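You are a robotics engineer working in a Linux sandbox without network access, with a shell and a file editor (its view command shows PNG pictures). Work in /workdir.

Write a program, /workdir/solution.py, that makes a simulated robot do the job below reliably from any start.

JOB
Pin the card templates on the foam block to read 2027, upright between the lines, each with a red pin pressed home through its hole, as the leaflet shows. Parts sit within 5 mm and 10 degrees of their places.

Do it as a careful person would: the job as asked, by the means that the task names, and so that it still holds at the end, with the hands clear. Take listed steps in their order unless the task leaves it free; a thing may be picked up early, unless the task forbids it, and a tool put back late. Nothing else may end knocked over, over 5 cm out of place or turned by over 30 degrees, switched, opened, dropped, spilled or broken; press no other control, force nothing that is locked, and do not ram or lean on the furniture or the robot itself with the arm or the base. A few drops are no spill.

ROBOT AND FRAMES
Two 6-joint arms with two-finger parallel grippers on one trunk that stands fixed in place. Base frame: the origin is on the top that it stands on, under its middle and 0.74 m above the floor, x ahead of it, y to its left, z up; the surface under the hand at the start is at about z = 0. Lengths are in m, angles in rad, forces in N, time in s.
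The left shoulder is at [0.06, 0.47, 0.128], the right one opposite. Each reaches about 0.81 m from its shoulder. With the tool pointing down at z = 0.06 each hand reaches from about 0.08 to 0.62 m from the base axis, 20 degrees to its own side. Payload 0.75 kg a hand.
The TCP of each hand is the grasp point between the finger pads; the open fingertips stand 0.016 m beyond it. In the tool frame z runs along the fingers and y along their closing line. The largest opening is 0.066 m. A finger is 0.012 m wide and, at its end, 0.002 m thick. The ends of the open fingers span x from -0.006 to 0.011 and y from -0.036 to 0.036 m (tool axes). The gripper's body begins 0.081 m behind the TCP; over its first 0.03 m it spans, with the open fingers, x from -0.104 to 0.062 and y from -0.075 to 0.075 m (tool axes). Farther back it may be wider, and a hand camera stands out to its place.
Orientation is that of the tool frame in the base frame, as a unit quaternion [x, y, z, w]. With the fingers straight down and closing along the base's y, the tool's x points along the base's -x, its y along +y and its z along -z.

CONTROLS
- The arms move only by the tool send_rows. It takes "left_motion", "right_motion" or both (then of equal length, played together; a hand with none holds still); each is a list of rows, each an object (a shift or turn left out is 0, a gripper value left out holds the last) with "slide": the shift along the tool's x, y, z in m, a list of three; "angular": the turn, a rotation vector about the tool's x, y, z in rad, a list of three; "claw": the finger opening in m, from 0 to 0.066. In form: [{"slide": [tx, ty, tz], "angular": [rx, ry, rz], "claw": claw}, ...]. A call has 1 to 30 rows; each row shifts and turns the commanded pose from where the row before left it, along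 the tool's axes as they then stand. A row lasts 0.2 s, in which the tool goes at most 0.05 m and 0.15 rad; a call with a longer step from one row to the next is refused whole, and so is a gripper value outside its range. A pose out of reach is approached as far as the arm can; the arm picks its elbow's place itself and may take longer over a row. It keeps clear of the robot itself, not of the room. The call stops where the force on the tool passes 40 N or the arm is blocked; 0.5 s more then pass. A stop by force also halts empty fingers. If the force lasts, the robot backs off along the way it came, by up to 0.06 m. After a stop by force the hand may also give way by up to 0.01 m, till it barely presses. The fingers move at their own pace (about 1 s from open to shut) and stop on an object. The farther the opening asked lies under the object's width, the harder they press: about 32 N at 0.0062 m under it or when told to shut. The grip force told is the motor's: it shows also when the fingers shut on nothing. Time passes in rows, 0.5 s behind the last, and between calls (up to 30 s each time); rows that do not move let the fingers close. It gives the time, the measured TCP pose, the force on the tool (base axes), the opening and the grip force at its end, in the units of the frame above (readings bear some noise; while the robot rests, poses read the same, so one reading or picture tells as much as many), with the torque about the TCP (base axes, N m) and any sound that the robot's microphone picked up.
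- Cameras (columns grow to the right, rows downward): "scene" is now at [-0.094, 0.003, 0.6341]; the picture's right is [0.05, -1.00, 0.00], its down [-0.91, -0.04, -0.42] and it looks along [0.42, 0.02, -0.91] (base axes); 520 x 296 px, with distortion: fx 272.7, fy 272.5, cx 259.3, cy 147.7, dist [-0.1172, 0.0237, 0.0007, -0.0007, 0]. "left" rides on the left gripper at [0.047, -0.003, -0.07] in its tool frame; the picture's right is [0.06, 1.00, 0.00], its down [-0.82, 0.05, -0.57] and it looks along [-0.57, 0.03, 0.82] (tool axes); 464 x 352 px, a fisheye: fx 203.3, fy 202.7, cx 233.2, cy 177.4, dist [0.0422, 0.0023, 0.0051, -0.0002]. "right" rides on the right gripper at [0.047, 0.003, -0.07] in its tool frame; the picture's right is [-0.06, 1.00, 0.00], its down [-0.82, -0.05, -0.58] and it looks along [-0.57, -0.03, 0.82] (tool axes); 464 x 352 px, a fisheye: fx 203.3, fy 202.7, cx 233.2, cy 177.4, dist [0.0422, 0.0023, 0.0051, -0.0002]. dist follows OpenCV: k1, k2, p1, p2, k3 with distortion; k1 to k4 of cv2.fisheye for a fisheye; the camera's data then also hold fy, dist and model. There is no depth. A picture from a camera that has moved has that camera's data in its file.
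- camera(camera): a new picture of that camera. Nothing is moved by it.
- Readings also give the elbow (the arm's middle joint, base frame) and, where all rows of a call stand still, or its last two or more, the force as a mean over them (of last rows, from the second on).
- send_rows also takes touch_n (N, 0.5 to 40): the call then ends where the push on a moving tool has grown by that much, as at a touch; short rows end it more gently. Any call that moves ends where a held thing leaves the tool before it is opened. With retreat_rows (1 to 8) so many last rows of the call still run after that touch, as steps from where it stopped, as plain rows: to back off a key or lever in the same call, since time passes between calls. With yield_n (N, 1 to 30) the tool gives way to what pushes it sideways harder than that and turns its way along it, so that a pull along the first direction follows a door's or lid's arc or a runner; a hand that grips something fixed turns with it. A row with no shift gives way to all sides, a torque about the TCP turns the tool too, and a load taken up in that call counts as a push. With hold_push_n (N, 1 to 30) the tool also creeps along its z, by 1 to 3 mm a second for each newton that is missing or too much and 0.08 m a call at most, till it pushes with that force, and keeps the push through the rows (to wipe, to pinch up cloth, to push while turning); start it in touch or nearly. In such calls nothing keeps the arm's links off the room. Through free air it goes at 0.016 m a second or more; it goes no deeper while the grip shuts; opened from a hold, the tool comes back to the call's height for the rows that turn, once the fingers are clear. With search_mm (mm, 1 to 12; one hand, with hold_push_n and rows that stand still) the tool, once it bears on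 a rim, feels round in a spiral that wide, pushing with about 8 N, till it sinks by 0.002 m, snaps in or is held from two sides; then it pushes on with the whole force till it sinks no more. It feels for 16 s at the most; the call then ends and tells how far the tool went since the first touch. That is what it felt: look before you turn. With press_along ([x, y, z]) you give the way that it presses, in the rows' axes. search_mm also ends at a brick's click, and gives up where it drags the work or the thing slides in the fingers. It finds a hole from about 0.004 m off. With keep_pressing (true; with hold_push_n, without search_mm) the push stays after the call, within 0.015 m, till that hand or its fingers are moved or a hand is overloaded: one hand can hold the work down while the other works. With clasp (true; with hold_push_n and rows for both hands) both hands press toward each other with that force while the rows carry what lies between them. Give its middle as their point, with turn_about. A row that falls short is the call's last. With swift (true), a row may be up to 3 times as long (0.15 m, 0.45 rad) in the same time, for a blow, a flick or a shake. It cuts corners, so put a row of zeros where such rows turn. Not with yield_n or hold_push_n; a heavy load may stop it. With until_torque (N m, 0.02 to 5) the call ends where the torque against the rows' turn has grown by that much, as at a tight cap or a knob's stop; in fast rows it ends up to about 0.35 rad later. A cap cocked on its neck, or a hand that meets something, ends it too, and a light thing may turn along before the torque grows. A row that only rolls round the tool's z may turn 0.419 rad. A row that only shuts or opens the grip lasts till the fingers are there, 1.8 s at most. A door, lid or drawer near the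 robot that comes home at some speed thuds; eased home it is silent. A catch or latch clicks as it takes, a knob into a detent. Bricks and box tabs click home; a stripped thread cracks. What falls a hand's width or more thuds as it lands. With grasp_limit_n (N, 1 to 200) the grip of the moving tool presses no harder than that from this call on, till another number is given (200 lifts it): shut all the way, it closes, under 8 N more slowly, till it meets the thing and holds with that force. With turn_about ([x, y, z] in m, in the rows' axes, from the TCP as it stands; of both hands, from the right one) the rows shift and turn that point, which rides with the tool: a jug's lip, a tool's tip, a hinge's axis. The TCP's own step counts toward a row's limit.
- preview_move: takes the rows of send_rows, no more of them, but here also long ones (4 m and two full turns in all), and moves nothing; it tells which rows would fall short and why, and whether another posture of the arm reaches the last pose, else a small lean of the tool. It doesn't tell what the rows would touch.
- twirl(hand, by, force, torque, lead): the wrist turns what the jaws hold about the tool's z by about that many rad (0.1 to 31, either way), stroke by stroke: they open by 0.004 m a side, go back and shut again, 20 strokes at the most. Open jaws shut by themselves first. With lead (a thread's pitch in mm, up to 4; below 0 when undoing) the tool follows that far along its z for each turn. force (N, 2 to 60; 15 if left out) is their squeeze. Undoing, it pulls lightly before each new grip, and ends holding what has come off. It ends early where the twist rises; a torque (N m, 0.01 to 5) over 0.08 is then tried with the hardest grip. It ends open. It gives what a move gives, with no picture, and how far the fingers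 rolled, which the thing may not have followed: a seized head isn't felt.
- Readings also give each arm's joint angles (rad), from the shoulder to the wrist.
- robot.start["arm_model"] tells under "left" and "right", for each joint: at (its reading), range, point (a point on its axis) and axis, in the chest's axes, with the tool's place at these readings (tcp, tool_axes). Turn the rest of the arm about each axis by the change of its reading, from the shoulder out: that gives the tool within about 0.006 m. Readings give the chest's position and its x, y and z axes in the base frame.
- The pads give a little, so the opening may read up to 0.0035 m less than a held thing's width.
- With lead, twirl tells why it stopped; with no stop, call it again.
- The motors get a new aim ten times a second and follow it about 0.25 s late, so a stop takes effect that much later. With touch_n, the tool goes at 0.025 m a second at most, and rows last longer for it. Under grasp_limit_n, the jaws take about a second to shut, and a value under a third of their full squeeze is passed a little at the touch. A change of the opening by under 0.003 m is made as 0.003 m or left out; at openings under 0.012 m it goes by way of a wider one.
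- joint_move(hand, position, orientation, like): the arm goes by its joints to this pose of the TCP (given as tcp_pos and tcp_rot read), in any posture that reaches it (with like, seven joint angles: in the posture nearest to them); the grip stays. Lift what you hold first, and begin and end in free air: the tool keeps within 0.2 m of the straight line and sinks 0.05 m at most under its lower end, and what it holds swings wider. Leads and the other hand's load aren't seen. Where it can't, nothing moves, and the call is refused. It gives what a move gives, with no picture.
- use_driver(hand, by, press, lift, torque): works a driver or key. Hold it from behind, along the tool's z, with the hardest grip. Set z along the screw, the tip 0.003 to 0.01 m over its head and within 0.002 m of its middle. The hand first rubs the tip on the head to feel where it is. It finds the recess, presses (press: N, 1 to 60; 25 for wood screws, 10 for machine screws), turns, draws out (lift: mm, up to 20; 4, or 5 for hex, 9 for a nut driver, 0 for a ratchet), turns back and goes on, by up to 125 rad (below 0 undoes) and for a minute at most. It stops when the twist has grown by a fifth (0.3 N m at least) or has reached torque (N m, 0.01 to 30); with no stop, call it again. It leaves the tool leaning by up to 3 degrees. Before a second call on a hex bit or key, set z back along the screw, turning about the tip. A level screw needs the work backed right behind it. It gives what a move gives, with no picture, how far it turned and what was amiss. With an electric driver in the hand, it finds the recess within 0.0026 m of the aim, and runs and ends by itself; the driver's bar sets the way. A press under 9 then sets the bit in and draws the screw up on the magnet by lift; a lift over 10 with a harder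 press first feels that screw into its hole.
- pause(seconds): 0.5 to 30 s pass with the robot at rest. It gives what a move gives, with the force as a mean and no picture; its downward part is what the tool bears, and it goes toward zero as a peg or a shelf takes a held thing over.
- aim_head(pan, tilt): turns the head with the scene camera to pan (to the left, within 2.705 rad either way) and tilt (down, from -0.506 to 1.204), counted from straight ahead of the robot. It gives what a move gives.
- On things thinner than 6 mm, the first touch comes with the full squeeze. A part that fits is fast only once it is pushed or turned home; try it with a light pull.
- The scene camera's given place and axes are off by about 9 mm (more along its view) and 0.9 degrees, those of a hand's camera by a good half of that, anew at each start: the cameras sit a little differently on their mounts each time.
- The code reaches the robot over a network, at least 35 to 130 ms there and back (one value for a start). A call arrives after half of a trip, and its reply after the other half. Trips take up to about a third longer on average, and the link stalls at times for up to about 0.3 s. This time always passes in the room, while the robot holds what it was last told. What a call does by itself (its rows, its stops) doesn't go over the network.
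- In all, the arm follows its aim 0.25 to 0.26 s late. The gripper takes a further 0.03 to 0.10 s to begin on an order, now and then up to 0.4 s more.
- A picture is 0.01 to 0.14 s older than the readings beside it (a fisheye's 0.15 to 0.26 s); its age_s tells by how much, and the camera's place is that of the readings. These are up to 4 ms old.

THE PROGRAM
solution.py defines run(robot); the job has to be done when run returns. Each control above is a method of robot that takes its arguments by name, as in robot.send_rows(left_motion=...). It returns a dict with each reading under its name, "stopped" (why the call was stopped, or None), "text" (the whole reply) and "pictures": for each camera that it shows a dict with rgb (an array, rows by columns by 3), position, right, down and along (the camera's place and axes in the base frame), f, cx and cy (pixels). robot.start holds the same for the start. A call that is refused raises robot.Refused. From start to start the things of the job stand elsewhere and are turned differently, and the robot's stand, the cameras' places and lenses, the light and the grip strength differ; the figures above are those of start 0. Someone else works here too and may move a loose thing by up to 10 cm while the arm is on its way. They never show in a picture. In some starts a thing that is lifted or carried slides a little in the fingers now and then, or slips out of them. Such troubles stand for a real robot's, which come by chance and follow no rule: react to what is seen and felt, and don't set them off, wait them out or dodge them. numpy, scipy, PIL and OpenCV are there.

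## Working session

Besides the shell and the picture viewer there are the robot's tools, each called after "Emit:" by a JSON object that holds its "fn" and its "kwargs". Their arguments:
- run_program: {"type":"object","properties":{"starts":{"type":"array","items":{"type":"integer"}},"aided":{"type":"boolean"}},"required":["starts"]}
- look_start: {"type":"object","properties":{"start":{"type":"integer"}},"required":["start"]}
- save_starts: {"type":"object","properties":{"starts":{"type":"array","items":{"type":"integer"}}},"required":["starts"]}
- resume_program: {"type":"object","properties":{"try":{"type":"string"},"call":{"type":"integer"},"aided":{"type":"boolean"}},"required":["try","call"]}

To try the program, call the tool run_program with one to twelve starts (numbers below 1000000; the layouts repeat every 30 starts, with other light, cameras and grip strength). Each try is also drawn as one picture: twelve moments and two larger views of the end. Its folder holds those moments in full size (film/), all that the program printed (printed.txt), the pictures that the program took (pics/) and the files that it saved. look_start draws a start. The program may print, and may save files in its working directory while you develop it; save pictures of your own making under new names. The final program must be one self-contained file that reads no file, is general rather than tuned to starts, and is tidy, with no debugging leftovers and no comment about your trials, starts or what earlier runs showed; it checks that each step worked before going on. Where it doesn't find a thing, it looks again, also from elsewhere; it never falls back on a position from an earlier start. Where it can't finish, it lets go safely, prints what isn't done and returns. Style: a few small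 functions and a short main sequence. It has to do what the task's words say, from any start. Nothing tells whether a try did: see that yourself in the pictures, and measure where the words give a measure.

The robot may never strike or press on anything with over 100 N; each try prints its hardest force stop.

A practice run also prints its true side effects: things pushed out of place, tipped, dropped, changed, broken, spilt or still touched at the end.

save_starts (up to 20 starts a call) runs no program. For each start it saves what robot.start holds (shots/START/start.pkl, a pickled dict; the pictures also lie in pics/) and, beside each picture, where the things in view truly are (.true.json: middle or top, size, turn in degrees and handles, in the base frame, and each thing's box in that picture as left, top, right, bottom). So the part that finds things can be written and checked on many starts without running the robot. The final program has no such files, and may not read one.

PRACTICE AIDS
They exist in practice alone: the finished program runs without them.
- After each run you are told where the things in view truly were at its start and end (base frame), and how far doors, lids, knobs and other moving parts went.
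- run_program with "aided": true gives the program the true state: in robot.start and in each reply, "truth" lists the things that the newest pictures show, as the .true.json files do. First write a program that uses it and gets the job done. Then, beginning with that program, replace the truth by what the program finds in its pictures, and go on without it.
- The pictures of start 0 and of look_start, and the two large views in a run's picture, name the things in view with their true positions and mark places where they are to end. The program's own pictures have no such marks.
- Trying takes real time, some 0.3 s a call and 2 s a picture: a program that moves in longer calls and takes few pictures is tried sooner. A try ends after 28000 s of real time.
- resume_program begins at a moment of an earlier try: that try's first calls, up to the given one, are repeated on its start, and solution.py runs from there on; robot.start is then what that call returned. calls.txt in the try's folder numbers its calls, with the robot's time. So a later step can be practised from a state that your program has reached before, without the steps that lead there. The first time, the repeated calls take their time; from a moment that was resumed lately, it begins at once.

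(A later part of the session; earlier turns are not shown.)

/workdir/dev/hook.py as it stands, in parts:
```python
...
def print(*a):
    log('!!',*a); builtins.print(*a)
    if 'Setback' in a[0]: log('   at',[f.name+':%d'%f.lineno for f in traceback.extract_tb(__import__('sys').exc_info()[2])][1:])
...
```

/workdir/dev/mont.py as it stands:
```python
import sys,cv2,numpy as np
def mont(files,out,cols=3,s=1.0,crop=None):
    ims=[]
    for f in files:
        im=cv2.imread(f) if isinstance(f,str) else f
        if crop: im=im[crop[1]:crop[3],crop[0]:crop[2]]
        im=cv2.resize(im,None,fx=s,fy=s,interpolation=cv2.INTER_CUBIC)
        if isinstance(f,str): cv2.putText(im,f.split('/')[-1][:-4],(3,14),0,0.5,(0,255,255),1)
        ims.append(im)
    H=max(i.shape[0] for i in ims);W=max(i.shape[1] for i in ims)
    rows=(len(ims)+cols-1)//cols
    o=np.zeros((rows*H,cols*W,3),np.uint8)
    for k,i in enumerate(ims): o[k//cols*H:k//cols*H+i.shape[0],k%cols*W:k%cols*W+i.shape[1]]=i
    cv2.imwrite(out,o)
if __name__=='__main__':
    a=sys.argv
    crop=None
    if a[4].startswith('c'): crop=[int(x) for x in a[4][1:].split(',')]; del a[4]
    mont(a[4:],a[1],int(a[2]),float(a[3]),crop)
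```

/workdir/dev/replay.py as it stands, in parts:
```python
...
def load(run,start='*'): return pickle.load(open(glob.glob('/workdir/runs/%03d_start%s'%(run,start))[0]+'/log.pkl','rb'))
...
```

Emit:
{"fn": "run_program", "kwargs": {"starts": [100,101,102,103,104,105,106,107,108,109,110,120]}}

```text
start 100: the program ran to its end; ended at 530 s after 354 calls; force stops 0; side effects: none; picture: runs/028_start100/film.png
truly, at the start (base frame, m): punched card two middle [0.345, 0.082, 0.019], turned -90.0 degrees; punched card nought middle [0.241, 0.082, 0.019], turned -90.0 degrees; punched card two middle [0.241, 0.158, 0.019], turned -90.0 degrees; punched card seven middle [0.345, 0.158, 0.019], turned -90.0 degrees; red push pin middle [0.253, -0.286, 0.029], turned -90.0 degrees; red push pin middle [0.253, -0.314, 0.029], turned -90.0 degrees; red push pin middle [0.253, -0.342, 0.029], turned -90.0 degrees; red push pin middle [0.253, -0.37, 0.029], turned -90.0 degrees; ruled foam block middle [0.231, -0.1, 0.032], turned -90.0 degrees; template work board middle [0.293, -0.1, 0.014], turned -90.0 degrees; template leaflet middle [0.57, -0.138, 0.133], turned -86.0 degrees
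truly, at the end (base frame, m): punched card two middle [0.231, -0.005, 0.054], turned -88.0 degrees; punched card nought middle [0.23, -0.07, 0.054], turned -90.0 degrees; punched card two middle [0.23, -0.132, 0.054], turned -90.0 degrees; punched card seven middle [0.23, -0.194, 0.054], turned -88.0 degrees; red push pin middle [0.23, -0.2, 0.056], turned -105.0 degrees; red push pin middle [0.224, -0.132, 0.056], turned -102.0 degrees; red push pin middle [0.252, -0.069, 0.056], turned -102.0 degrees; red push pin middle [0.224, -0.006, 0.056], turned -103.0 degrees; ruled foam block middle [0.23, -0.101, 0.032], turned -90.0 degrees; template work board middle [0.293, -0.1, 0.014], turned -90.0 degrees; template leaflet middle [0.57, -0.138, 0.133], turned -86.0 degrees
All four digits are pinned.

start 101: the program ran to its end; ended at 630 s after 401 calls; force stops 0; side effects: none; picture: runs/028_start101/film.png
truly, at the start (base frame, m): punched card two middle [0.245, 0.132, 0.019], turned -90.0 degrees; punched card nought middle [0.141, 0.132, 0.019], turned -90.0 degrees; punched card two middle [0.141, 0.208, 0.019], turned -90.0 degrees; punched card seven middle [0.245, 0.208, 0.019], turned -90.0 degrees; red push pin middle [0.153, -0.236, 0.029], turned -90.0 degrees; red push pin middle [0.153, -0.264, 0.029], turned -90.0 degrees; red push pin middle [0.153, -0.292, 0.029], turned -90.0 degrees; red push pin middle [0.153, -0.32, 0.029], turned -90.0 degrees; template leaflet middle [0.458, -0.123, 0.133], turned -90.0 degrees; template work board middle [0.193, -0.05, 0.014], turned -90.0 degrees; ruled foam block middle [0.131, -0.05, 0.032], turned -90.0 degrees
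truly, at the end (base frame, m): punched card two middle [0.13, 0.044, 0.054], turned -89.0 degrees; punched card nought middle [0.13, -0.019, 0.054], turned -89.0 degrees; punched card two middle [0.131, -0.082, 0.054], turned -90.0 degrees; punched card seven middle [0.131, -0.144, 0.054], turned -90.0 degrees; red push pin middle [0.13, -0.15, 0.056], turned -101.0 degrees; red push pin middle [0.124, -0.082, 0.056], turned -106.0 degrees; red push pin middle [0.152, -0.019, 0.056], turned -102.0 degrees; red push pin middle [0.124, 0.044, 0.056], turned -101.0 degrees; template leaflet middle [0.458, -0.123, 0.133], turned -90.0 degrees; template work board middle [0.193, -0.05, 0.014], turned -90.0 degrees; ruled foam block middle [0.13, -0.051, 0.032], turned -90.0 degrees
Setback at digit 3: the left hand fell short of its aim.
All four digits are pinned.

start 102: the program ran to its end; ended at 551 s after 378 calls; force stops 0; side effects: none; picture: runs/028_start102/film.png
truly, at the start (base frame, m): punched card two middle [0.245, 0.182, 0.019], turned -90.0 degrees; punched card nought middle [0.141, 0.182, 0.019], turned -90.0 degrees; punched card two middle [0.141, 0.258, 0.019], turned -90.0 degrees; punched card seven middle [0.245, 0.258, 0.019], turned -90.0 degrees; red push pin middle [0.153, -0.186, 0.029], turned -90.0 degrees; red push pin middle [0.153, -0.214, 0.029], turned -90.0 degrees; red push pin middle [0.153, -0.242, 0.029], turned -90.0 degrees; red push pin middle [0.153, -0.27, 0.029], turned -90.0 degrees; template leaflet middle [0.471, 0.057, 0.133], turned -89.0 degrees; template work board middle [0.193, 0.0, 0.014], turned -90.0 degrees; ruled foam block middle [0.131, 0.0, 0.032], turned -90.0 degrees
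truly, at the end (base frame, m): punched card two middle [0.13, 0.093, 0.054], turned -92.0 degrees; punched card nought middle [0.13, 0.03, 0.054], turned -89.0 degrees; punched card two middle [0.131, -0.032, 0.054], turned -89.0 degrees; punched card seven middle [0.13, -0.096, 0.054], turned -90.0 degrees; red push pin middle [0.13, -0.1, 0.056], turned -101.0 degrees; red push pin middle [0.124, -0.032, 0.056], turned -102.0 degrees; red push pin middle [0.152, 0.031, 0.056], turned -102.0 degrees; red push pin middle [0.124, 0.094, 0.056], turned -102.0 degrees; template leaflet middle [0.471, 0.057, 0.133], turned -89.0 degrees; ruled foam block middle [0.13, -0.001, 0.032], turned -90.0 degrees; template work board middle [0.193, 0.0, 0.014], turned -90.0 degrees
All four digits are pinned.

start 103: the program ran to its end; ended at 577 s after 411 calls; force stops 0; side effects: none; picture: runs/028_start103/film.png
truly, at the start (base frame, m): punched card two middle [0.245, 0.182, 0.019], turned -90.0 degrees; punched card nought middle [0.141, 0.182, 0.019], turned -90.0 degrees; punched card two middle [0.141, 0.258, 0.019], turned -90.0 degrees; punched card seven middle [0.245, 0.258, 0.019], turned -90.0 degrees; red push pin middle [0.153, -0.186, 0.029], turned -90.0 degrees; red push pin middle [0.153, -0.214, 0.029], turned -90.0 degrees; red push pin middle [0.153, -0.242, 0.029], turned -90.0 degrees; red push pin middle [0.153, -0.27, 0.029], turned -90.0 degrees; template leaflet middle [0.45, -0.016, 0.133], turned -88.0 degrees; template work board middle [0.193, 0.0, 0.014], turned -90.0 degrees; ruled foam block middle [0.131, 0.0, 0.032], turned -90.0 degrees
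truly, at the end (base frame, m): punched card two middle [0.131, 0.093, 0.054], turned -90.0 degrees; punched card nought middle [0.13, 0.031, 0.054], turned -88.0 degrees; punched card two middle [0.13, -0.032, 0.054], turned -89.0 degrees; punched card seven middle [0.13, -0.096, 0.054], turned -92.0 degrees; red push pin middle [0.13, -0.1, 0.056], turned -110.0 degrees; red push pin middle [0.124, -0.032, 0.056], turned -102.0 degrees; red push pin middle [0.152, 0.031, 0.056], turned -102.0 degrees; red push pin middle [0.124, 0.094, 0.056], turned -101.0 degrees; template work board middle [0.193, 0.0, 0.014], turned -90.0 degrees; ruled foam block middle [0.13, -0.001, 0.032], turned -90.0 degrees; template leaflet middle [0.45, -0.016, 0.133], turned -88.0 degrees
All four digits are pinned.

start 104: the program ran to its end; ended at 519 s after 354 calls; force stops 0; side effects: none; picture: runs/028_start104/film.png
truly, at the start (base frame, m): punched card two middle [0.245, 0.182, 0.019], turned -90.0 degrees; punched card nought middle [0.141, 0.182, 0.019], turned -90.0 degrees; punched card two middle [0.141, 0.258, 0.019], turned -90.0 degrees; punched card seven middle [0.245, 0.258, 0.019], turned -90.0 degrees; red push pin middle [0.153, -0.186, 0.029], turned -90.0 degrees; red push pin middle [0.153, -0.214, 0.029], turned -90.0 degrees; red push pin middle [0.153, -0.242, 0.029], turned -90.0 degrees; red push pin middle [0.153, -0.27, 0.029], turned -90.0 degrees; template leaflet middle [0.461, 0.06, 0.133], turned -85.0 degrees; template work board middle [0.193, 0.0, 0.014], turned -90.0 degrees; ruled foam block middle [0.131, 0.0, 0.032], turned -90.0 degrees
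truly, at the end (base frame, m): punched card two middle [0.131, 0.094, 0.054], turned -89.0 degrees; punched card nought middle [0.131, 0.03, 0.054], turned -87.0 degrees; punched card two middle [0.131, -0.032, 0.054], turned -89.0 degrees; punched card seven middle [0.13, -0.094, 0.054], turned -90.0 degrees; red push pin middle [0.131, -0.1, 0.056], turned -102.0 degrees; red push pin middle [0.125, -0.032, 0.056], turned -102.0 degrees; red push pin middle [0.153, 0.031, 0.056], turned -102.0 degrees; red push pin middle [0.125, 0.094, 0.056], turned -88.0 degrees; template leaflet middle [0.461, 0.06, 0.133], turned -85.0 degrees; ruled foam block middle [0.131, 0.0, 0.032], turned -90.0 degrees; template work board middle [0.193, 0.0, 0.014], turned -90.0 degrees
All four digits are pinned.

start 105: the program ran to its end; ended at 484 s after 350 calls; force stops 0; side effects: none; picture: runs/028_start105/film.png
truly, at the start (base frame, m): punched card two middle [0.295, 0.182, 0.019], turned -90.0 degrees; punched card nought middle [0.191, 0.182, 0.019], turned -90.0 degrees; punched card two middle [0.191, 0.258, 0.019], turned -90.0 degrees; punched card seven middle [0.295, 0.258, 0.019], turned -90.0 degrees; red push pin middle [0.203, -0.186, 0.029], turned -90.0 degrees; red push pin middle [0.203, -0.214, 0.029], turned -90.0 degrees; red push pin middle [0.203, -0.242, 0.029], turned -90.0 degrees; red push pin middle [0.203, -0.27, 0.029], turned -90.0 degrees; template leaflet middle [0.509, -0.053, 0.133], turned -86.0 degrees; template work board middle [0.243, 0.0, 0.014], turned -90.0 degrees; ruled foam block middle [0.181, 0.0, 0.032], turned -90.0 degrees
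truly, at the end (base frame, m): punched card two middle [0.18, 0.093, 0.054], turned -89.0 degrees; punched card nought middle [0.179, 0.029, 0.054], turned -87.0 degrees; punched card two middle [0.18, -0.033, 0.054], turned -90.0 degrees; punched card seven middle [0.18, -0.094, 0.054], turned -89.0 degrees; red push pin middle [0.18, -0.1, 0.056], turned -103.0 degrees; red push pin middle [0.174, -0.032, 0.056], turned -102.0 degrees; red push pin middle [0.202, 0.031, 0.056], turned -127.0 degrees; red push pin middle [0.174, 0.094, 0.056], turned -119.0 degrees; ruled foam block middle [0.18, -0.001, 0.032], turned -90.0 degrees; template work board middle [0.243, 0.0, 0.014], turned -90.0 degrees; template leaflet middle [0.509, -0.053, 0.133], turned -86.0 degrees
All four digits are pinned.

start 106: the program ran to its end; ended at 524 s after 376 calls; force stops 0; side effects: none; picture: runs/028_start106/film.png
truly, at the start (base frame, m): punched card two middle [0.245, 0.182, 0.019], turned -90.0 degrees; punched card nought middle [0.141, 0.182, 0.019], turned -90.0 degrees; punched card two middle [0.141, 0.258, 0.019], turned -90.0 degrees; punched card seven middle [0.245, 0.258, 0.019], turned -90.0 degrees; red push pin middle [0.153, -0.186, 0.029], turned -90.0 degrees; red push pin middle [0.153, -0.214, 0.029], turned -90.0 degrees; red push pin middle [0.153, -0.242, 0.029], turned -90.0 degrees; red push pin middle [0.153, -0.27, 0.029], turned -90.0 degrees; template leaflet middle [0.477, -0.08, 0.133], turned -92.0 degrees; template work board middle [0.193, 0.0, 0.014], turned -90.0 degrees; ruled foam block middle [0.131, 0.0, 0.032], turned -90.0 degrees
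truly, at the end (base frame, m): punched card two middle [0.132, 0.094, 0.054], turned -90.0 degrees; punched card nought middle [0.132, 0.03, 0.054], turned -88.0 degrees; punched card two middle [0.131, -0.032, 0.054], turned -90.0 degrees; punched card seven middle [0.132, -0.095, 0.054], turned -90.0 degrees; red push pin middle [0.131, -0.1, 0.056], turned -102.0 degrees; red push pin middle [0.125, -0.032, 0.056], turned -101.0 degrees; red push pin middle [0.153, 0.031, 0.056], turned -102.0 degrees; red push pin middle [0.125, 0.094, 0.056], turned -103.0 degrees; template leaflet middle [0.477, -0.08, 0.133], turned -92.0 degrees; template work board middle [0.193, 0.0, 0.014], turned -90.0 degrees; ruled foam block middle [0.131, 0.0, 0.032], turned -90.0 degrees
All four digits are pinned.

start 107: the program ran to its end; ended at 499 s after 349 calls; force stops 0; side effects: none; picture: runs/028_start107/film.png
truly, at the start (base frame, m): punched card two middle [0.245, 0.182, 0.019], turned -90.0 degrees; punched card nought middle [0.141, 0.182, 0.019], turned -90.0 degrees; punched card two middle [0.141, 0.258, 0.019], turned -90.0 degrees; punched card seven middle [0.245, 0.258, 0.019], turned -90.0 degrees; red push pin middle [0.153, -0.186, 0.029], turned -90.0 degrees; red push pin middle [0.153, -0.214, 0.029], turned -90.0 degrees; red push pin middle [0.153, -0.242, 0.029], turned -90.0 degrees; red push pin middle [0.153, -0.27, 0.029], turned -90.0 degrees; template leaflet middle [0.462, -0.023, 0.133], turned -93.0 degrees; template work board middle [0.193, 0.0, 0.014], turned -90.0 degrees; ruled foam block middle [0.131, 0.0, 0.032], turned -90.0 degrees
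truly, at the end (base frame, m): punched card two middle [0.132, 0.094, 0.054], turned -89.0 degrees; punched card nought middle [0.132, 0.029, 0.054], turned -87.0 degrees; punched card two middle [0.131, -0.033, 0.054], turned -90.0 degrees; punched card seven middle [0.13, -0.094, 0.054], turned -88.0 degrees; red push pin middle [0.131, -0.1, 0.056], turned -104.0 degrees; red push pin middle [0.125, -0.032, 0.056], turned -102.0 degrees; red push pin middle [0.153, 0.031, 0.056], turned -101.0 degrees; red push pin middle [0.125, 0.094, 0.056], turned -102.0 degrees; template work board middle [0.193, 0.0, 0.014], turned -90.0 degrees; ruled foam block middle [0.131, -0.001, 0.032], turned -90.0 degrees; template leaflet middle [0.462, -0.023, 0.133], turned -93.0 degrees
All four digits are pinned.

start 108: the program ran to its end; ended at 541 s after 395 calls; force stops 0; side effects: none; picture: runs/028_start108/film.png
truly, at the start (base frame, m): punched card two middle [0.245, 0.232, 0.019], turned -90.0 degrees; punched card nought middle [0.141, 0.232, 0.019], turned -90.0 degrees; punched card two middle [0.141, 0.308, 0.019], turned -90.0 degrees; punched card seven middle [0.245, 0.308, 0.019], turned -90.0 degrees; red push pin middle [0.153, -0.136, 0.029], turned -90.0 degrees; red push pin middle [0.153, -0.164, 0.029], turned -90.0 degrees; red push pin middle [0.153, -0.192, 0.029], turned -90.0 degrees; red push pin middle [0.153, -0.22, 0.029], turned -90.0 degrees; template leaflet middle [0.458, 0.035, 0.133], turned -91.0 degrees; template work board middle [0.193, 0.05, 0.014], turned -90.0 degrees; ruled foam block middle [0.131, 0.05, 0.032], turned -90.0 degrees
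truly, at the end (base frame, m): punched card two middle [0.132, 0.143, 0.054], turned -92.0 degrees; punched card nought middle [0.132, 0.078, 0.054], turned -82.0 degrees; punched card two middle [0.132, 0.018, 0.054], turned -89.0 degrees; punched card seven middle [0.131, -0.043, 0.054], turned -88.0 degrees; red push pin middle [0.131, -0.049, 0.056], turned -101.0 degrees; red push pin middle [0.125, 0.019, 0.056], turned -102.0 degrees; red push pin middle [0.153, 0.082, 0.056], turned -105.0 degrees; red push pin middle [0.125, 0.145, 0.056], turned -107.0 degrees; template work board middle [0.193, 0.05, 0.014], turned -90.0 degrees; ruled foam block middle [0.131, 0.05, 0.032], turned -90.0 degrees; template leaflet middle [0.458, 0.035, 0.133], turned -91.0 degrees
All four digits are pinned.

start 109: the program ran to its end; ended at 536 s after 349 calls; force stops 0; side effects: template board is still touched; year card is still touched; picture: runs/028_start109/film.png
truly, at the start (base frame, m): punched card two middle [0.245, 0.182, 0.019], turned -90.0 degrees; punched card nought middle [0.141, 0.182, 0.019], turned -90.0 degrees; punched card two middle [0.141, 0.258, 0.019], turned -90.0 degrees; punched card seven middle [0.245, 0.258, 0.019], turned -90.0 degrees; red push pin middle [0.153, -0.186, 0.029], turned -90.0 degrees; red push pin middle [0.153, -0.214, 0.029], turned -90.0 degrees; red push pin middle [0.153, -0.242, 0.029], turned -90.0 degrees; red push pin middle [0.153, -0.27, 0.029], turned -90.0 degrees; template leaflet middle [0.471, -0.034, 0.133], turned -90.0 degrees; template work board middle [0.193, 0.0, 0.014], turned -90.0 degrees; ruled foam block middle [0.131, 0.0, 0.032], turned -90.0 degrees
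truly, at the end (base frame, m): punched card two middle [0.131, 0.094, 0.054], turned -89.0 degrees; punched card nought middle [0.131, 0.03, 0.054], turned -88.0 degrees; punched card two middle [0.131, -0.033, 0.054], turned -89.0 degrees; punched card seven middle [0.235, -0.004, 0.013], turned -91.0 degrees; red push pin middle [0.153, -0.186, 0.029], turned -90.0 degrees; red push pin middle [0.125, -0.032, 0.056], turned -123.0 degrees; template work board middle [0.193, 0.0, 0.014], turned -90.0 degrees; ruled foam block middle [0.131, -0.001, 0.032], turned -90.0 degrees; template leaflet middle [0.471, -0.034, 0.133], turned -90.0 degrees
Setback at digit 4: the block is not seen where it should be.
Setback at digit 4: something is in the left hand's way.
Setback at digit 4: something is in the left hand's way.
Setback at digit 4: something is in the left hand's way.
Setback at digit 4: something is in the left hand's way.
Setback at digit 4: something is in the left hand's way.
Setback at digit 4: something is in the left hand's way.
Setback at digit 4: something is in the left hand's way.
Trouble in taking the left hand aside: something is in the left hand's way.
Trouble in taking the left hand aside: something is in the left hand's way.
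Trouble in taking the left hand aside: something is in the left hand's way.
Not done: the digits 7 are not pinned.

start 110: the program ran to its end; ended at 550 s after 379 calls; force stops 0; side effects: none; picture: runs/028_start110/film.png
truly, at the start (base frame, m): punched card two middle [0.245, 0.182, 0.019], turned -90.0 degrees; punched card nought middle [0.141, 0.182, 0.019], turned -90.0 degrees; punched card two middle [0.141, 0.258, 0.019], turned -90.0 degrees; punched card seven middle [0.245, 0.258, 0.019], turned -90.0 degrees; red push pin middle [0.153, -0.186, 0.029], turned -90.0 degrees; red push pin middle [0.153, -0.214, 0.029], turned -90.0 degrees; red push pin middle [0.153, -0.242, 0.029], turned -90.0 degrees; red push pin middle [0.153, -0.27, 0.029], turned -90.0 degrees; template leaflet middle [0.466, -0.06, 0.133], turned -85.0 degrees; template work board middle [0.193, 0.0, 0.014], turned -90.0 degrees; ruled foam block middle [0.131, 0.0, 0.032], turned -90.0 degrees
truly, at the end (base frame, m): punched card two middle [0.131, 0.095, 0.054], turned -90.0 degrees; punched card nought middle [0.131, 0.032, 0.054], turned -91.0 degrees; punched card two middle [0.132, -0.031, 0.054], turned -89.0 degrees; punched card seven middle [0.13, -0.093, 0.054], turned -89.0 degrees; red push pin middle [0.131, -0.099, 0.056], turned -107.0 degrees; red push pin middle [0.125, -0.031, 0.056], turned -111.0 degrees; red push pin middle [0.153, 0.032, 0.056], turned -108.0 degrees; red push pin middle [0.125, 0.095, 0.056], turned -107.0 degrees; template leaflet middle [0.466, -0.06, 0.133], turned -85.0 degrees; template work board middle [0.193, 0.0, 0.014], turned -90.0 degrees; ruled foam block middle [0.131, 0.001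, 0.032], turned -90.0 degrees
All four digits are pinned.

start 120: the program ran to its end; ended at 644 s after 417 calls; force stops 0; side effects: none; picture: runs/028_start120/film.png
truly, at the start (base frame, m): punched card two middle [0.245, 0.182, 0.019], turned -90.0 degrees; punched card nought middle [0.141, 0.182, 0.019], turned -90.0 degrees; punched card two middle [0.141, 0.258, 0.019], turned -90.0 degrees; punched card seven middle [0.245, 0.258, 0.019], turned -90.0 degrees; red push pin middle [0.153, -0.186, 0.029], turned -90.0 degrees; red push pin middle [0.124, -0.213, 0.017], turned 16.0 degrees; red push pin middle [0.153, -0.242, 0.029], turned -90.0 degrees; red push pin middle [0.153, -0.27, 0.029], turned -90.0 degrees; template leaflet middle [0.445, -0.014, 0.133], turned -91.0 degrees; template work board middle [0.193, 0.0, 0.014], turned -90.0 degrees; ruled foam block middle [0.131, 0.0, 0.032], turned -90.0 degrees
truly, at the end (base frame, m): punched card two middle [0.132, 0.094, 0.054], turned -89.0 degrees; punched card nought middle [0.13, 0.031, 0.054], turned -87.0 degrees; punched card two middle [0.131, -0.03, 0.054], turned -89.0 degrees; punched card seven middle [0.131, -0.094, 0.054], turned -91.0 degrees; red push pin middle [0.125, -0.031, 0.056], turned -101.0 degrees; red push pin middle [0.131, -0.099, 0.056], turned -51.0 degrees; red push pin middle [0.153, 0.032, 0.056], turned -101.0 degrees; red push pin middle [0.125, 0.095, 0.056], turned -106.0 degrees; ruled foam block middle [0.131, 0.001, 0.032], turned -90.0 degrees; template work board middle [0.193, 0.0, 0.014], turned -90.0 degrees; template leaflet middle [0.445, -0.014, 0.133], turned -91.0 degrees
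All four digits are pinned.
```

```bash
cd /workdir; awk '/SLOT 3/{p=1} p' runs/028_start109/log.txt | cut -c1-200 | head -50; echo ======; awk '/SLOT 1/{p=1} /SLOT 2/{p=0} p' runs/028_start108/log.txt | grep -v "Foam\|Needle\| Pin m" | cut -c1-200; echo =====;  awk '/SLOT 2/{p=1} /SLOT 3/{p=0} p' runs/028_start101/log.txt | grep -v "^    v" | cut -c1-300
```

```text
SLOT 3 call 262 t 379
    v90 h Foam m=0.97 (123.8 11.7 53.0 | -0.0 0.0 0.2) cam [ 0.1  0.1 -0.1] [ 0.2 -0.   1. ]
    v91 l 7 m=1.00 (235.8 269.4 14.1 | 1.2 -0.6 0.0) cam [0. 0. 0.] [0. 0. 0.]
    v91 l 7 m=1.00 (234.3 267.5 17.9 | 0.0 -0.0 0.3) cam [-0.7  0.4  0.2] [-0.6 -0.2  3.2]
  found card (111.3 255.4 -35.1 | 0.0 -0.0 0.1)
  pick left 7 w 14 h90 l19 call 270
    v92 l 7 m=1.00 (234.4 267.4 17.9 | 0.0 -0.0 0.3) cam [ 0.  -0.3 -0.3] [0.6 0.1 0.2]
    v93 l 7 m=1.00 (234.3 267.8 18.0 | -0.0 0.0 0.2) cam [ 0.2 -0.1 -0.2] [ 0.2 -0.3 -0.2]
    v94 l 7 m=0.93 (234.3 267.8 18.1 | -0.0 0.0 0.2) cam [ 0.  -0.1 -0.1] [ 0.1 -0.   0. ]
    v95 l 7 m=0.88 (234.5 267.8 18.1 | -0.0 0.0 0.1) cam [ 0.  -0.1 -0.1] [ 0.1 -0.   0.1]
  miss [ 1.1 -0.4  1.1] F [ 0.9 -0.3  8.5]
  grip 13.7 9.5
    v96 l 7 m=0.98 (233.8 267.7 37.5 | -1.9 1.7 0.9) cam [0. 0. 0.] [0. 0. 0.]
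  inhand shift (1.4 -1.1 0.0 | -1.5 1.8 1.2) 13.3
  place tilt 12 h89 l20 call 284
    v97 l Foam m=0.59 (123.8 11.7 53.0 | -0.0 0.0 0.2) cam [-0.6  0.   0.3] [-0.7  0.9  8.4]
    v97 l Foam m=0.56 (123.8 11.7 53.0 | -0.0 0.0 0.2) cam [0.3 0.1 0. ] [0.2 1.2 0.3]
    v97 l 7 m=0.83 (123.8 -88.5 110.3 | -0.1 8.6 1.8) cam [0. 0. 0.] [0. 0. 0.]
  inhand shift (0.5 0.7 1.0 | -0.9 -2.7 1.3) 13.3
    v98 l Foam m=0.42 NONE (123.8 11.7 53.0 | -0.0 0.0 0.2) cam [0. 0. 0.] [0. 0. 0.]
!! Setback at digit 4: the block is not seen where it should be.
   at ['g:1323', 'lay_card:1034', 'g:1323', 'place_card:1007', 'sight:863', 'expect:452']
  set_down left 7 (100.0 0.0 -42.0 | -0.0 0.0 -0.0) call 290
!! Setback at digit 4: something is in the left hand's way.
   at ['orient:887', 'find_foam:719', 'scenes:845', 'park:827', 'g:1323', 'set_down:838', 'descend:656']
  set_down left 7 (100.0 0.0 -42.0 | -0.0 0.0 -0.0) call 295
!! Setback at digit 4: something is in the left hand's way.
   at ['orient:887', 'find_foam:719', 'scenes:845', 'park:827', 'g:1323', 'set_down:838', 'descend:656']
  set_down left 7 (100.0 0.0 -42.0 | -0.0 0.0 -0.0) call 301
!! Setback at digit 4: something is in the left hand's way.
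   at ['orient:887', 'find_foam:719', 'scenes:845', 'park:827', 'g:1323', 'set_down:838', 'descend:656']
  set_down left 7 (100.0 0.0 -42.0 | -0.0 0.0 -0.0) call 307
!! Setback at digit 4: something is in the left hand's way.
   at ['orient:887', 'find_foam:719', 'scenes:845', 'park:827', 'g:1323', 'set_down:838', 'descend:656']
  set_down left 7 (100.0 0.0 -42.0 | -0.0 0.0 -0.0) call 313
!! Setback at digit 4: something is in the left hand's way.
   at ['orient:887', 'find_foam:719', 'scenes:845', 'park:827', 'g:1323', 'set_down:838', 'descend:656']
  set_down left 7 (100.0 0.0 -42.0 | -0.0 0.0 -0.0) call 319
!! Setback at digit 4: something is in the left hand's way.
   at ['orient:887', 'find_foam:719', 'scenes:845', 'park:827', 'g:1323', 'set_down:838', 'descend:656']
  set_down left 7 (100.0 0.0 -42.0 | -0.0 0.0 -0.0) call 325
!! Setback at digit 4: something is in the left hand's way.
   at ['orient:887', 'find_foam:719', 'scenes:845', 'park:827', 'g:1323', 'set_down:838', 'descend:656']
  set_down left 7 (100.0 0.0 -42.0 | -0.0 0.0 -0.0) call 331
!! Trouble in taking the left hand aside: something is in the left hand's way.
  set_down left 7 (100.0 0.0 -42.0 | -0.0 0.0 -0.0) call 337
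!! Trouble in taking the left hand aside: something is in the left hand's way.
  set_down left 7 (100.0 0.0 -42.0 | -0.0 0.0 -0.0) call 343
!! Trouble in taking the left hand aside: something is in the left hand's way.
!! Not done: the digits 7 are not pinned.
======
SLOT 1 call 141 t 188
    v53 l 0 m=1.00 (132.6 227.9 19.5 | -0.9 0.5 -179.0) cam [0. 0. 0.] [0. 0. 0.]
    v53 l 0 m=1.00 (130.0 226.6 18.1 | -0.0 -0.0 180.0) cam [-0.   0.2 -0.3] [-1.8 -1.5 -1.1]
  found card (9.7 182.4 -34.9 | 0.0 0.0 0.1)
  pick left 0 w 44.8 h0 l20 call 149
    v54 l 0 m=1.00 (129.9 226.6 18.1 | 0.0 -0.0 -0.5) cam [0.1 0.3 0.2] [ 0.1  0.3 -1. ]
    v55 l 0 m=1.00 (130.0 226.4 18.1 | 0.0 0.0 -0.3) cam [-0.1 -0.1 -0.1] [-0.   0.   0.1]
    v56 l 0 m=0.98 (130.3 226.5 18.3 | 0.0 0.0 -0.4) cam [-0.1 -0.1 -0. ] [ 0.  -0.2  0.1]
    v57 l 0 m=0.96 (130.2 226.4 18.3 | 0.0 0.0 -0.4) cam [ 0.  0. -0.] [-0.   0.1 -0.1]
  miss [ 0.4 -0.5  0. ] F [0.4 0.  1.6]
  grip 44.3 8.6
    v58 l 0 m=0.97 (128.5 225.8 39.4 | -0.4 0.4 -1.3) cam [0. 0. 0.] [0. 0. 0.]
  place tilt 0 h0 l19 call 163
    v59 l 0 m=1.00 (125.8 76.2 94.6 | 0.0 0.4 -1.0) cam [0. 0. 0.] [0. 0. 0.]
    v60 l 0 m=0.96 (124.8 73.6 73.9 | 0.2 0.3 0.2) cam [0. 0. 0.] [0. 0. 0.]
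    v61 l 0 m=0.96 (121.4 74.8 59.5 | 0.3 -0.1 0.6) cam [0. 0. 0.] [0. 0. 0.]
    v62 l 0 m=1.00 (119.6 75.3 52.9 | 0.0 -0.0 1.1) cam [ 0.  0. -0.] [ 0.1 -0.   0. ]
 RESULT card 1 [-0.3  0. ] yaw 1.2 True
  found Pin (28.1 -245.4 -39.5 | 0.0 0.0 0.2)
  pick right Pin w 11.5 h-25 l29 call 184
  miss [-0.3 -0.5 -0.7] F [-0.3 -0.6  1.8]
  grip 11.2 29.5
    v72 r 0 m=0.92 (119.6 75.0 52.9 | -0.0 -0.0 0.4) cam [ 0. -0.  0.] [ 0.  -0.   0.1]
    v73 l 0 m=0.98 (119.6 75.0 52.9 | -0.0 -0.0 0.4) cam [ 0.1 -0.2 -0.1] [0.2 0.6 1.1]
  two-view (-1.5 -0.5 -1.0 | 0.1 -0.4 -0.0) tip [-3.4  1.9  9.2] tilt 0.9 []
    v74 r 0 m=0.89 (119.6 74.9 52.9 | -0.0 -0.0 0.1) cam [ 0. -0. -0.] [ 0.  -0.   0.1]
    v75 l 0 m=0.99 (119.6 74.9 52.9 | -0.0 -0.0 0.1) cam [ 0.1 -0.1 -0. ] [0.2 0.5 0.8]
  two-view (-0.1 -0.0 0.0 | 0.0 0.1 -0.0) tip [-0.5  0.2  6.6] tilt 0.7 []
    v76 r 0 m=0.89 (119.6 74.9 52.9 | -0.0 -0.0 -0.1) cam [ 0. -0. -0.] [ 0.  -0.   0.1]
    v77 l 0 m=0.98 (119.6 74.9 52.9 | -0.0 -0.0 -0.1) cam [ 0.  -0.1 -0. ] [0.  0.5 0.6]
  two-view (0.0 -0.0 -0.1 | -0.2 -0.3 0.0) tip [-0.2  0.7  5.5] tilt 0.8 []
  push h-35 l29 [-0.6 -0.3 -0.6] 3:[ 0.3 -1.1 -0.7]0 6:-0.9/3 8:-1.1/3 10:-2.0/4 11:-3.3/6 12:-6.8/5 13:-11.0/8 14:-14.6/6* 0:[  0.3  -0.8 -14. ]-1 True
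    v78 l 0 m=0.92 (119.6 75.3 52.9 | 0.0 -0.0 1.1) cam [ 0.1 -0.1 -0. ] [-0.3  3.5  0.8]
 RESULT pin 1 [ -0.8   0.4 -13.6] m 0.93
=====
SLOT 2 call 181 t 264
  found card (11.5 257.2 -34.9 | 0.0 -0.0 -0.2)
  pick left 2 w 14 h89 l26 call 189
  miss [ 1.1 -1.4  2.3] F [-1.1  1.3  7.8]
  grip 13.3 9.5
  inhand shift (1.7 3.4 -1.4 | -0.2 -1.4 -7.7) 12.9
  place tilt 12 h97 l28 call 203
  #219 left hand out of reach, approached as far as the arm can: row 1 (row 1: the arm would meet the robot's body; short by 0.018 m and 0.035 rad)
!! Setback at digit 3: the left hand fell short of its aim.
   at ['g:1323', 'lay_card:1034', 'g:1323', 'place_card:1014', 'release:679', 'slide:628', 'drive:621', 'send:1313', 'send:612']
SLOT 2 call 228 t 348
  found card (-1.3 -31.1 -0.3 | -0.0 0.0 -0.1)
 RESULT card 2 [-1.3  0.4] yaw -0.1 True
  found Pin (27.1 -215.4 -39.4 | 0.0 0.0 0.1)
  pick right Pin w 11.5 h-25 l29 call 240
  miss [-0.  -0.1 -0.3] F [1.9 1.  2.5]
  grip 11.2 25.0
  two-view (-2.1 -0.2 -1.2 | 0.1 -0.7 -0.0) tip [-3.7  2.8  8.7] tilt 0.5 []
  two-view (-0.1 0.1 -0.2 | 0.5 -0.3 0.0) tip [-0.5  0.4  5.4] tilt 0.9 []
  two-view (0.1 0.1 0.0 | 0.5 0.1 -0.0) tip [0.  1.  3.5] tilt 1.0 []
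  push h-34 l29 [ 0.2  0.8 -0.4] 3:[ 0.2  0.4 -2. ]4 6:-5.3/4 8:-7.8/6 10:-11.6/6 11:-14.9/8* 0:[  0.4  -0.2 -14.9]1 True
 RESULT pin 2 [ -1.5   0.5 -12.7] m 0.93
```

```bash
cd /workdir; python3 dev/mont.py v/m.png 2 0.9 runs/028_start109/v097.jpg runs/028_start109/v098.jpg runs/028_start108/v076.jpg runs/028_start108/v078.jpg; python3 - <<'E'
import pickle,numpy as np
np.set_printoptions(precision=1,suppress=True,linewidth=200)
S=pickle.load(open('runs/028_start109/sends.pkl','rb'))
for s in S:
    if 280<=s['n']<=302:
        p=s['pose']; tip=p[:3,:3]@[8.8,0,16.5]+p[:3,3]
        print(s['n'],s['side'],tip,s['F'],'%.1f'%s['opening'],np.degrees(s['joints']),np.degrees(s['aim']-s['joints']))
E
grep -v "^    v" runs/028_start108/log.txt | awk '/SLOT 2/{p=1} p' | cut -c1-200
```

```text
280 left [257.5 280.4  16.8] [ 0.9 -0.3  8.5] 25.6 [ 33.3  -4.1 137.9  24.7  40.5 -80. ] [-0.2 -0.   0.7 -1.   0.1  0.6]
282 left [254.4 281.1  16.5] [-3.   2.7  9.6] 13.7 [ 33.3  -4.4 138.3  25.1  40.7 -80.3] [-0.2  0.2  0.3 -1.3 -0.1  0.9]
283 left [255.5 281.2  36.3] [-0.5 -0.5 -3. ] 13.3 [ 33.1  -7.6 136.9  22.9  44.5 -77.9] [-0.  -0.8 -0.5 -1.3  0.4  1.4]
285 left [254.1 280.4  75. ] [-0.5 -0.5 -2.6] 13.3 [ 33.1 -12.8 133.2  20.   52.9 -73.6] [ 0.  -0.7 -0.8 -1.3  0.6  1.6]
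286 left [257.6 280.3 100.7] [-0.5  0.8 -0.8] 13.3 [ 32.9 -18.1 133.2  19.6  53.  -73.3] [ 0.2 -0.6 -0.8 -0.9  0.5  1.2]
287 left [144.9 -77.5  96.1] [-1.9  9.  -1. ] 13.3 [ 75.9  35.6  61.5  11.6  71.  -20.1] [ 0.  -0.2  0.1  0.4  0.1  0.3]
289 left [151.7 -72.2  72.8] [-0.4 -0.6  1.8] 13.3 [ 73.7  37.4  65.1  16.1  67.6 -25. ] [-0.2  0.1  0.6  0.7  0.2 -0.5]
291 left [150.6 -70.1  92.1] [ 0.  -0.3 -3. ] 13.3 [ 73.7  36.7  62.5  15.8  71.5 -24.3] [-0.2 -1.6 -0.5  0.5  0.5  0.1]
292 left [248.9  17.8 107. ] [ 2.6 -5.4  0. ] 13.3 [ 63.6  18.8  89.1   9.1  53.9 -37.4] [ 0.  -1.2  0.5  0.1  0.1 -0.2]
293 left [244.2  23.   41.1] [1.1 0.  1.3] 13.3 [ 64.   25.6  90.7   9.1  51.5 -38.3] [ 0.3  0.3  0.3  0.1  0.5 -0. ]
294 left [245.2  21.6  25. ] [-2.1  6.2 11.6] 13.3 [ 64.   27.2  91.5   9.4  49.1 -39. ] [ 0.5  1.   0.6  0.2 -0.4  0.1]
295 left [246.1  17.6  24.8] [-2.8  8.2 25.7] 13.7 [ 64.   27.1  92.    9.9  47.2 -39.2] [ 0.4  2.2  1.4  0.1 -0.9 -0.2]
296 left [242.7  22.7  37.8] [ 0.2  0.3 -3.1] 13.3 [ 64.2  26.3  90.    8.7  52.4 -38.2] [ 0.3 -1.5 -0.1  0.4  0.   0.1]
297 left [246.3  15.4 103.1] [ 1.3 -3.3 -2.3] 13.3 [ 64.1  18.8  90.    8.9  52.2 -38.3] [ 0.3 -1.3 -0.   0.1  0.2  0.2]
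298 left [248.2  19.1 102.7] [-2.1  2.5 -0.3] 13.3 [ 63.7  18.8  89.9   8.9  53.1 -38.1] [-0.2  0.2 -0.3  0.   0.7  0.6]
299 left [246.3  24.8  39. ] [-0.6 -0.8  1.6] 13.3 [ 63.6  26.   90.2   8.9  52.3 -38. ] [-0.   0.1  0.3  0.1  0.3  0.5]
300 left [246.4  21.6  24.9] [-0.3  2.5  8.7] 13.3 [ 63.8  27.6  90.6   9.2  50.1 -38. ] [ 0.5  0.6  1.   0.1 -0.6 -0.1]
301 left [247.4  18.5  24.8] [-4.2  6.2 23.2] 13.3 [ 63.7  27.2  91.7  10.2  47.7 -38.9] [-0.1  1.9  1.5 -0.4 -0.6  0.1]
302 left [245.   26.4  38.7] [-0.6 -0.6 -2.7] 13.3 [ 63.6  26.   90.2   9.1  52.8 -38.4] [-0.  -1.4 -0.4 -0.2  0.4  0.9]
SLOT 2 call 227 t 306
  found card (9.9 259.5 -35.0 | 0.0 0.0 -0.2)
  pick left 2 w 44 h0 l20 call 235
  miss [ 0.2 -0.1  0. ] F [0.4 0.1 1.9]
  grip 42.8 8.3
  place tilt 0 h0 l20 call 249
 RESULT card 2 [ 1.2 -1. ] yaw 0.7 True
  found Pin (27.0 -216.4 -39.5 | 0.0 0.0 0.2)
  pick right Pin w 11.5 h-25 l29 call 270
  miss [ 0.2  0.3 -0.4] F [0.8 0.8 1.7]
  grip 11.2 28.8
  two-view (-1.2 0.3 -0.9 | -0.3 -1.0 0.0) tip [-0.7  2.3 11.3] tilt 1.4 []
  two-view (0.1 0.1 -0.0 | 0.2 -0.0 -0.0) tip [ 1.2 -0.1  5.3] tilt 1.5 []
  two-view (0.2 0.0 0.1 | -0.0 -0.0 0.0) tip [1.7 0.1 4.2] tilt 1.5 []
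  push h-34 l29 [ 1.1 -0.9 -0.1] 3:[ 1.2 -1.  -1.9]3 6:-6.7/5 8:-12.7/5* 10:-17.1/10 0:[  0.9  -0.7 -16.2]7 True
 RESULT pin 2 [  0.2  -0.7 -12.9] m 0.92
SLOT 3 call 309 t 419
  found card (111.5 254.4 -35.0 | 0.0 0.0 -0.1)
  pick left 7 w 46 h0 l19 call 317
  miss [ 0.3 -0.7 -0.1] F [-0.2  0.5  2.2]
  grip 45.4 7.9
  place tilt 0 h0 l19 call 331
 RESULT card 3 [-0.2  1. ] yaw 1.1 True
  found Pin (26.2 -187.2 -39.5 | 0.0 0.0 0.2)
  pick right Pin w 11.5 h-25 l29 call 352
  miss [ 0.6  0.1 -0.1] F [1.2 1.7 2.5]
  grip 11.2 29.1
  two-view (-1.6 0.8 -0.9 | 0.9 0.2 0.0) tip [-2.8  3.   9. ] tilt 0.9 []
  two-view (0.5 -0.2 0.0 | -0.5 -1.2 0.0) tip [0.2 1.5 6.3] tilt 1.1 []
  two-view (0.0 -0.0 0.0 | -0.0 0.1 -0.0) tip [0.3 1.4 4.8] tilt 1.0 []
  push h-35 l29 [ 0.3 -0.1 -1. ] 3:[ 0.2 -0.2 -3.1]5 6:-7.1/5 8:-13.0/5* 10:-16.9/10 0:[  0.7  -0.5 -16.6]9 True
 RESULT pin 3 [ -0.1   1.  -12.2] m 0.97
!! All four digits are pinned.
END cpu 45 views 133 t 541
```

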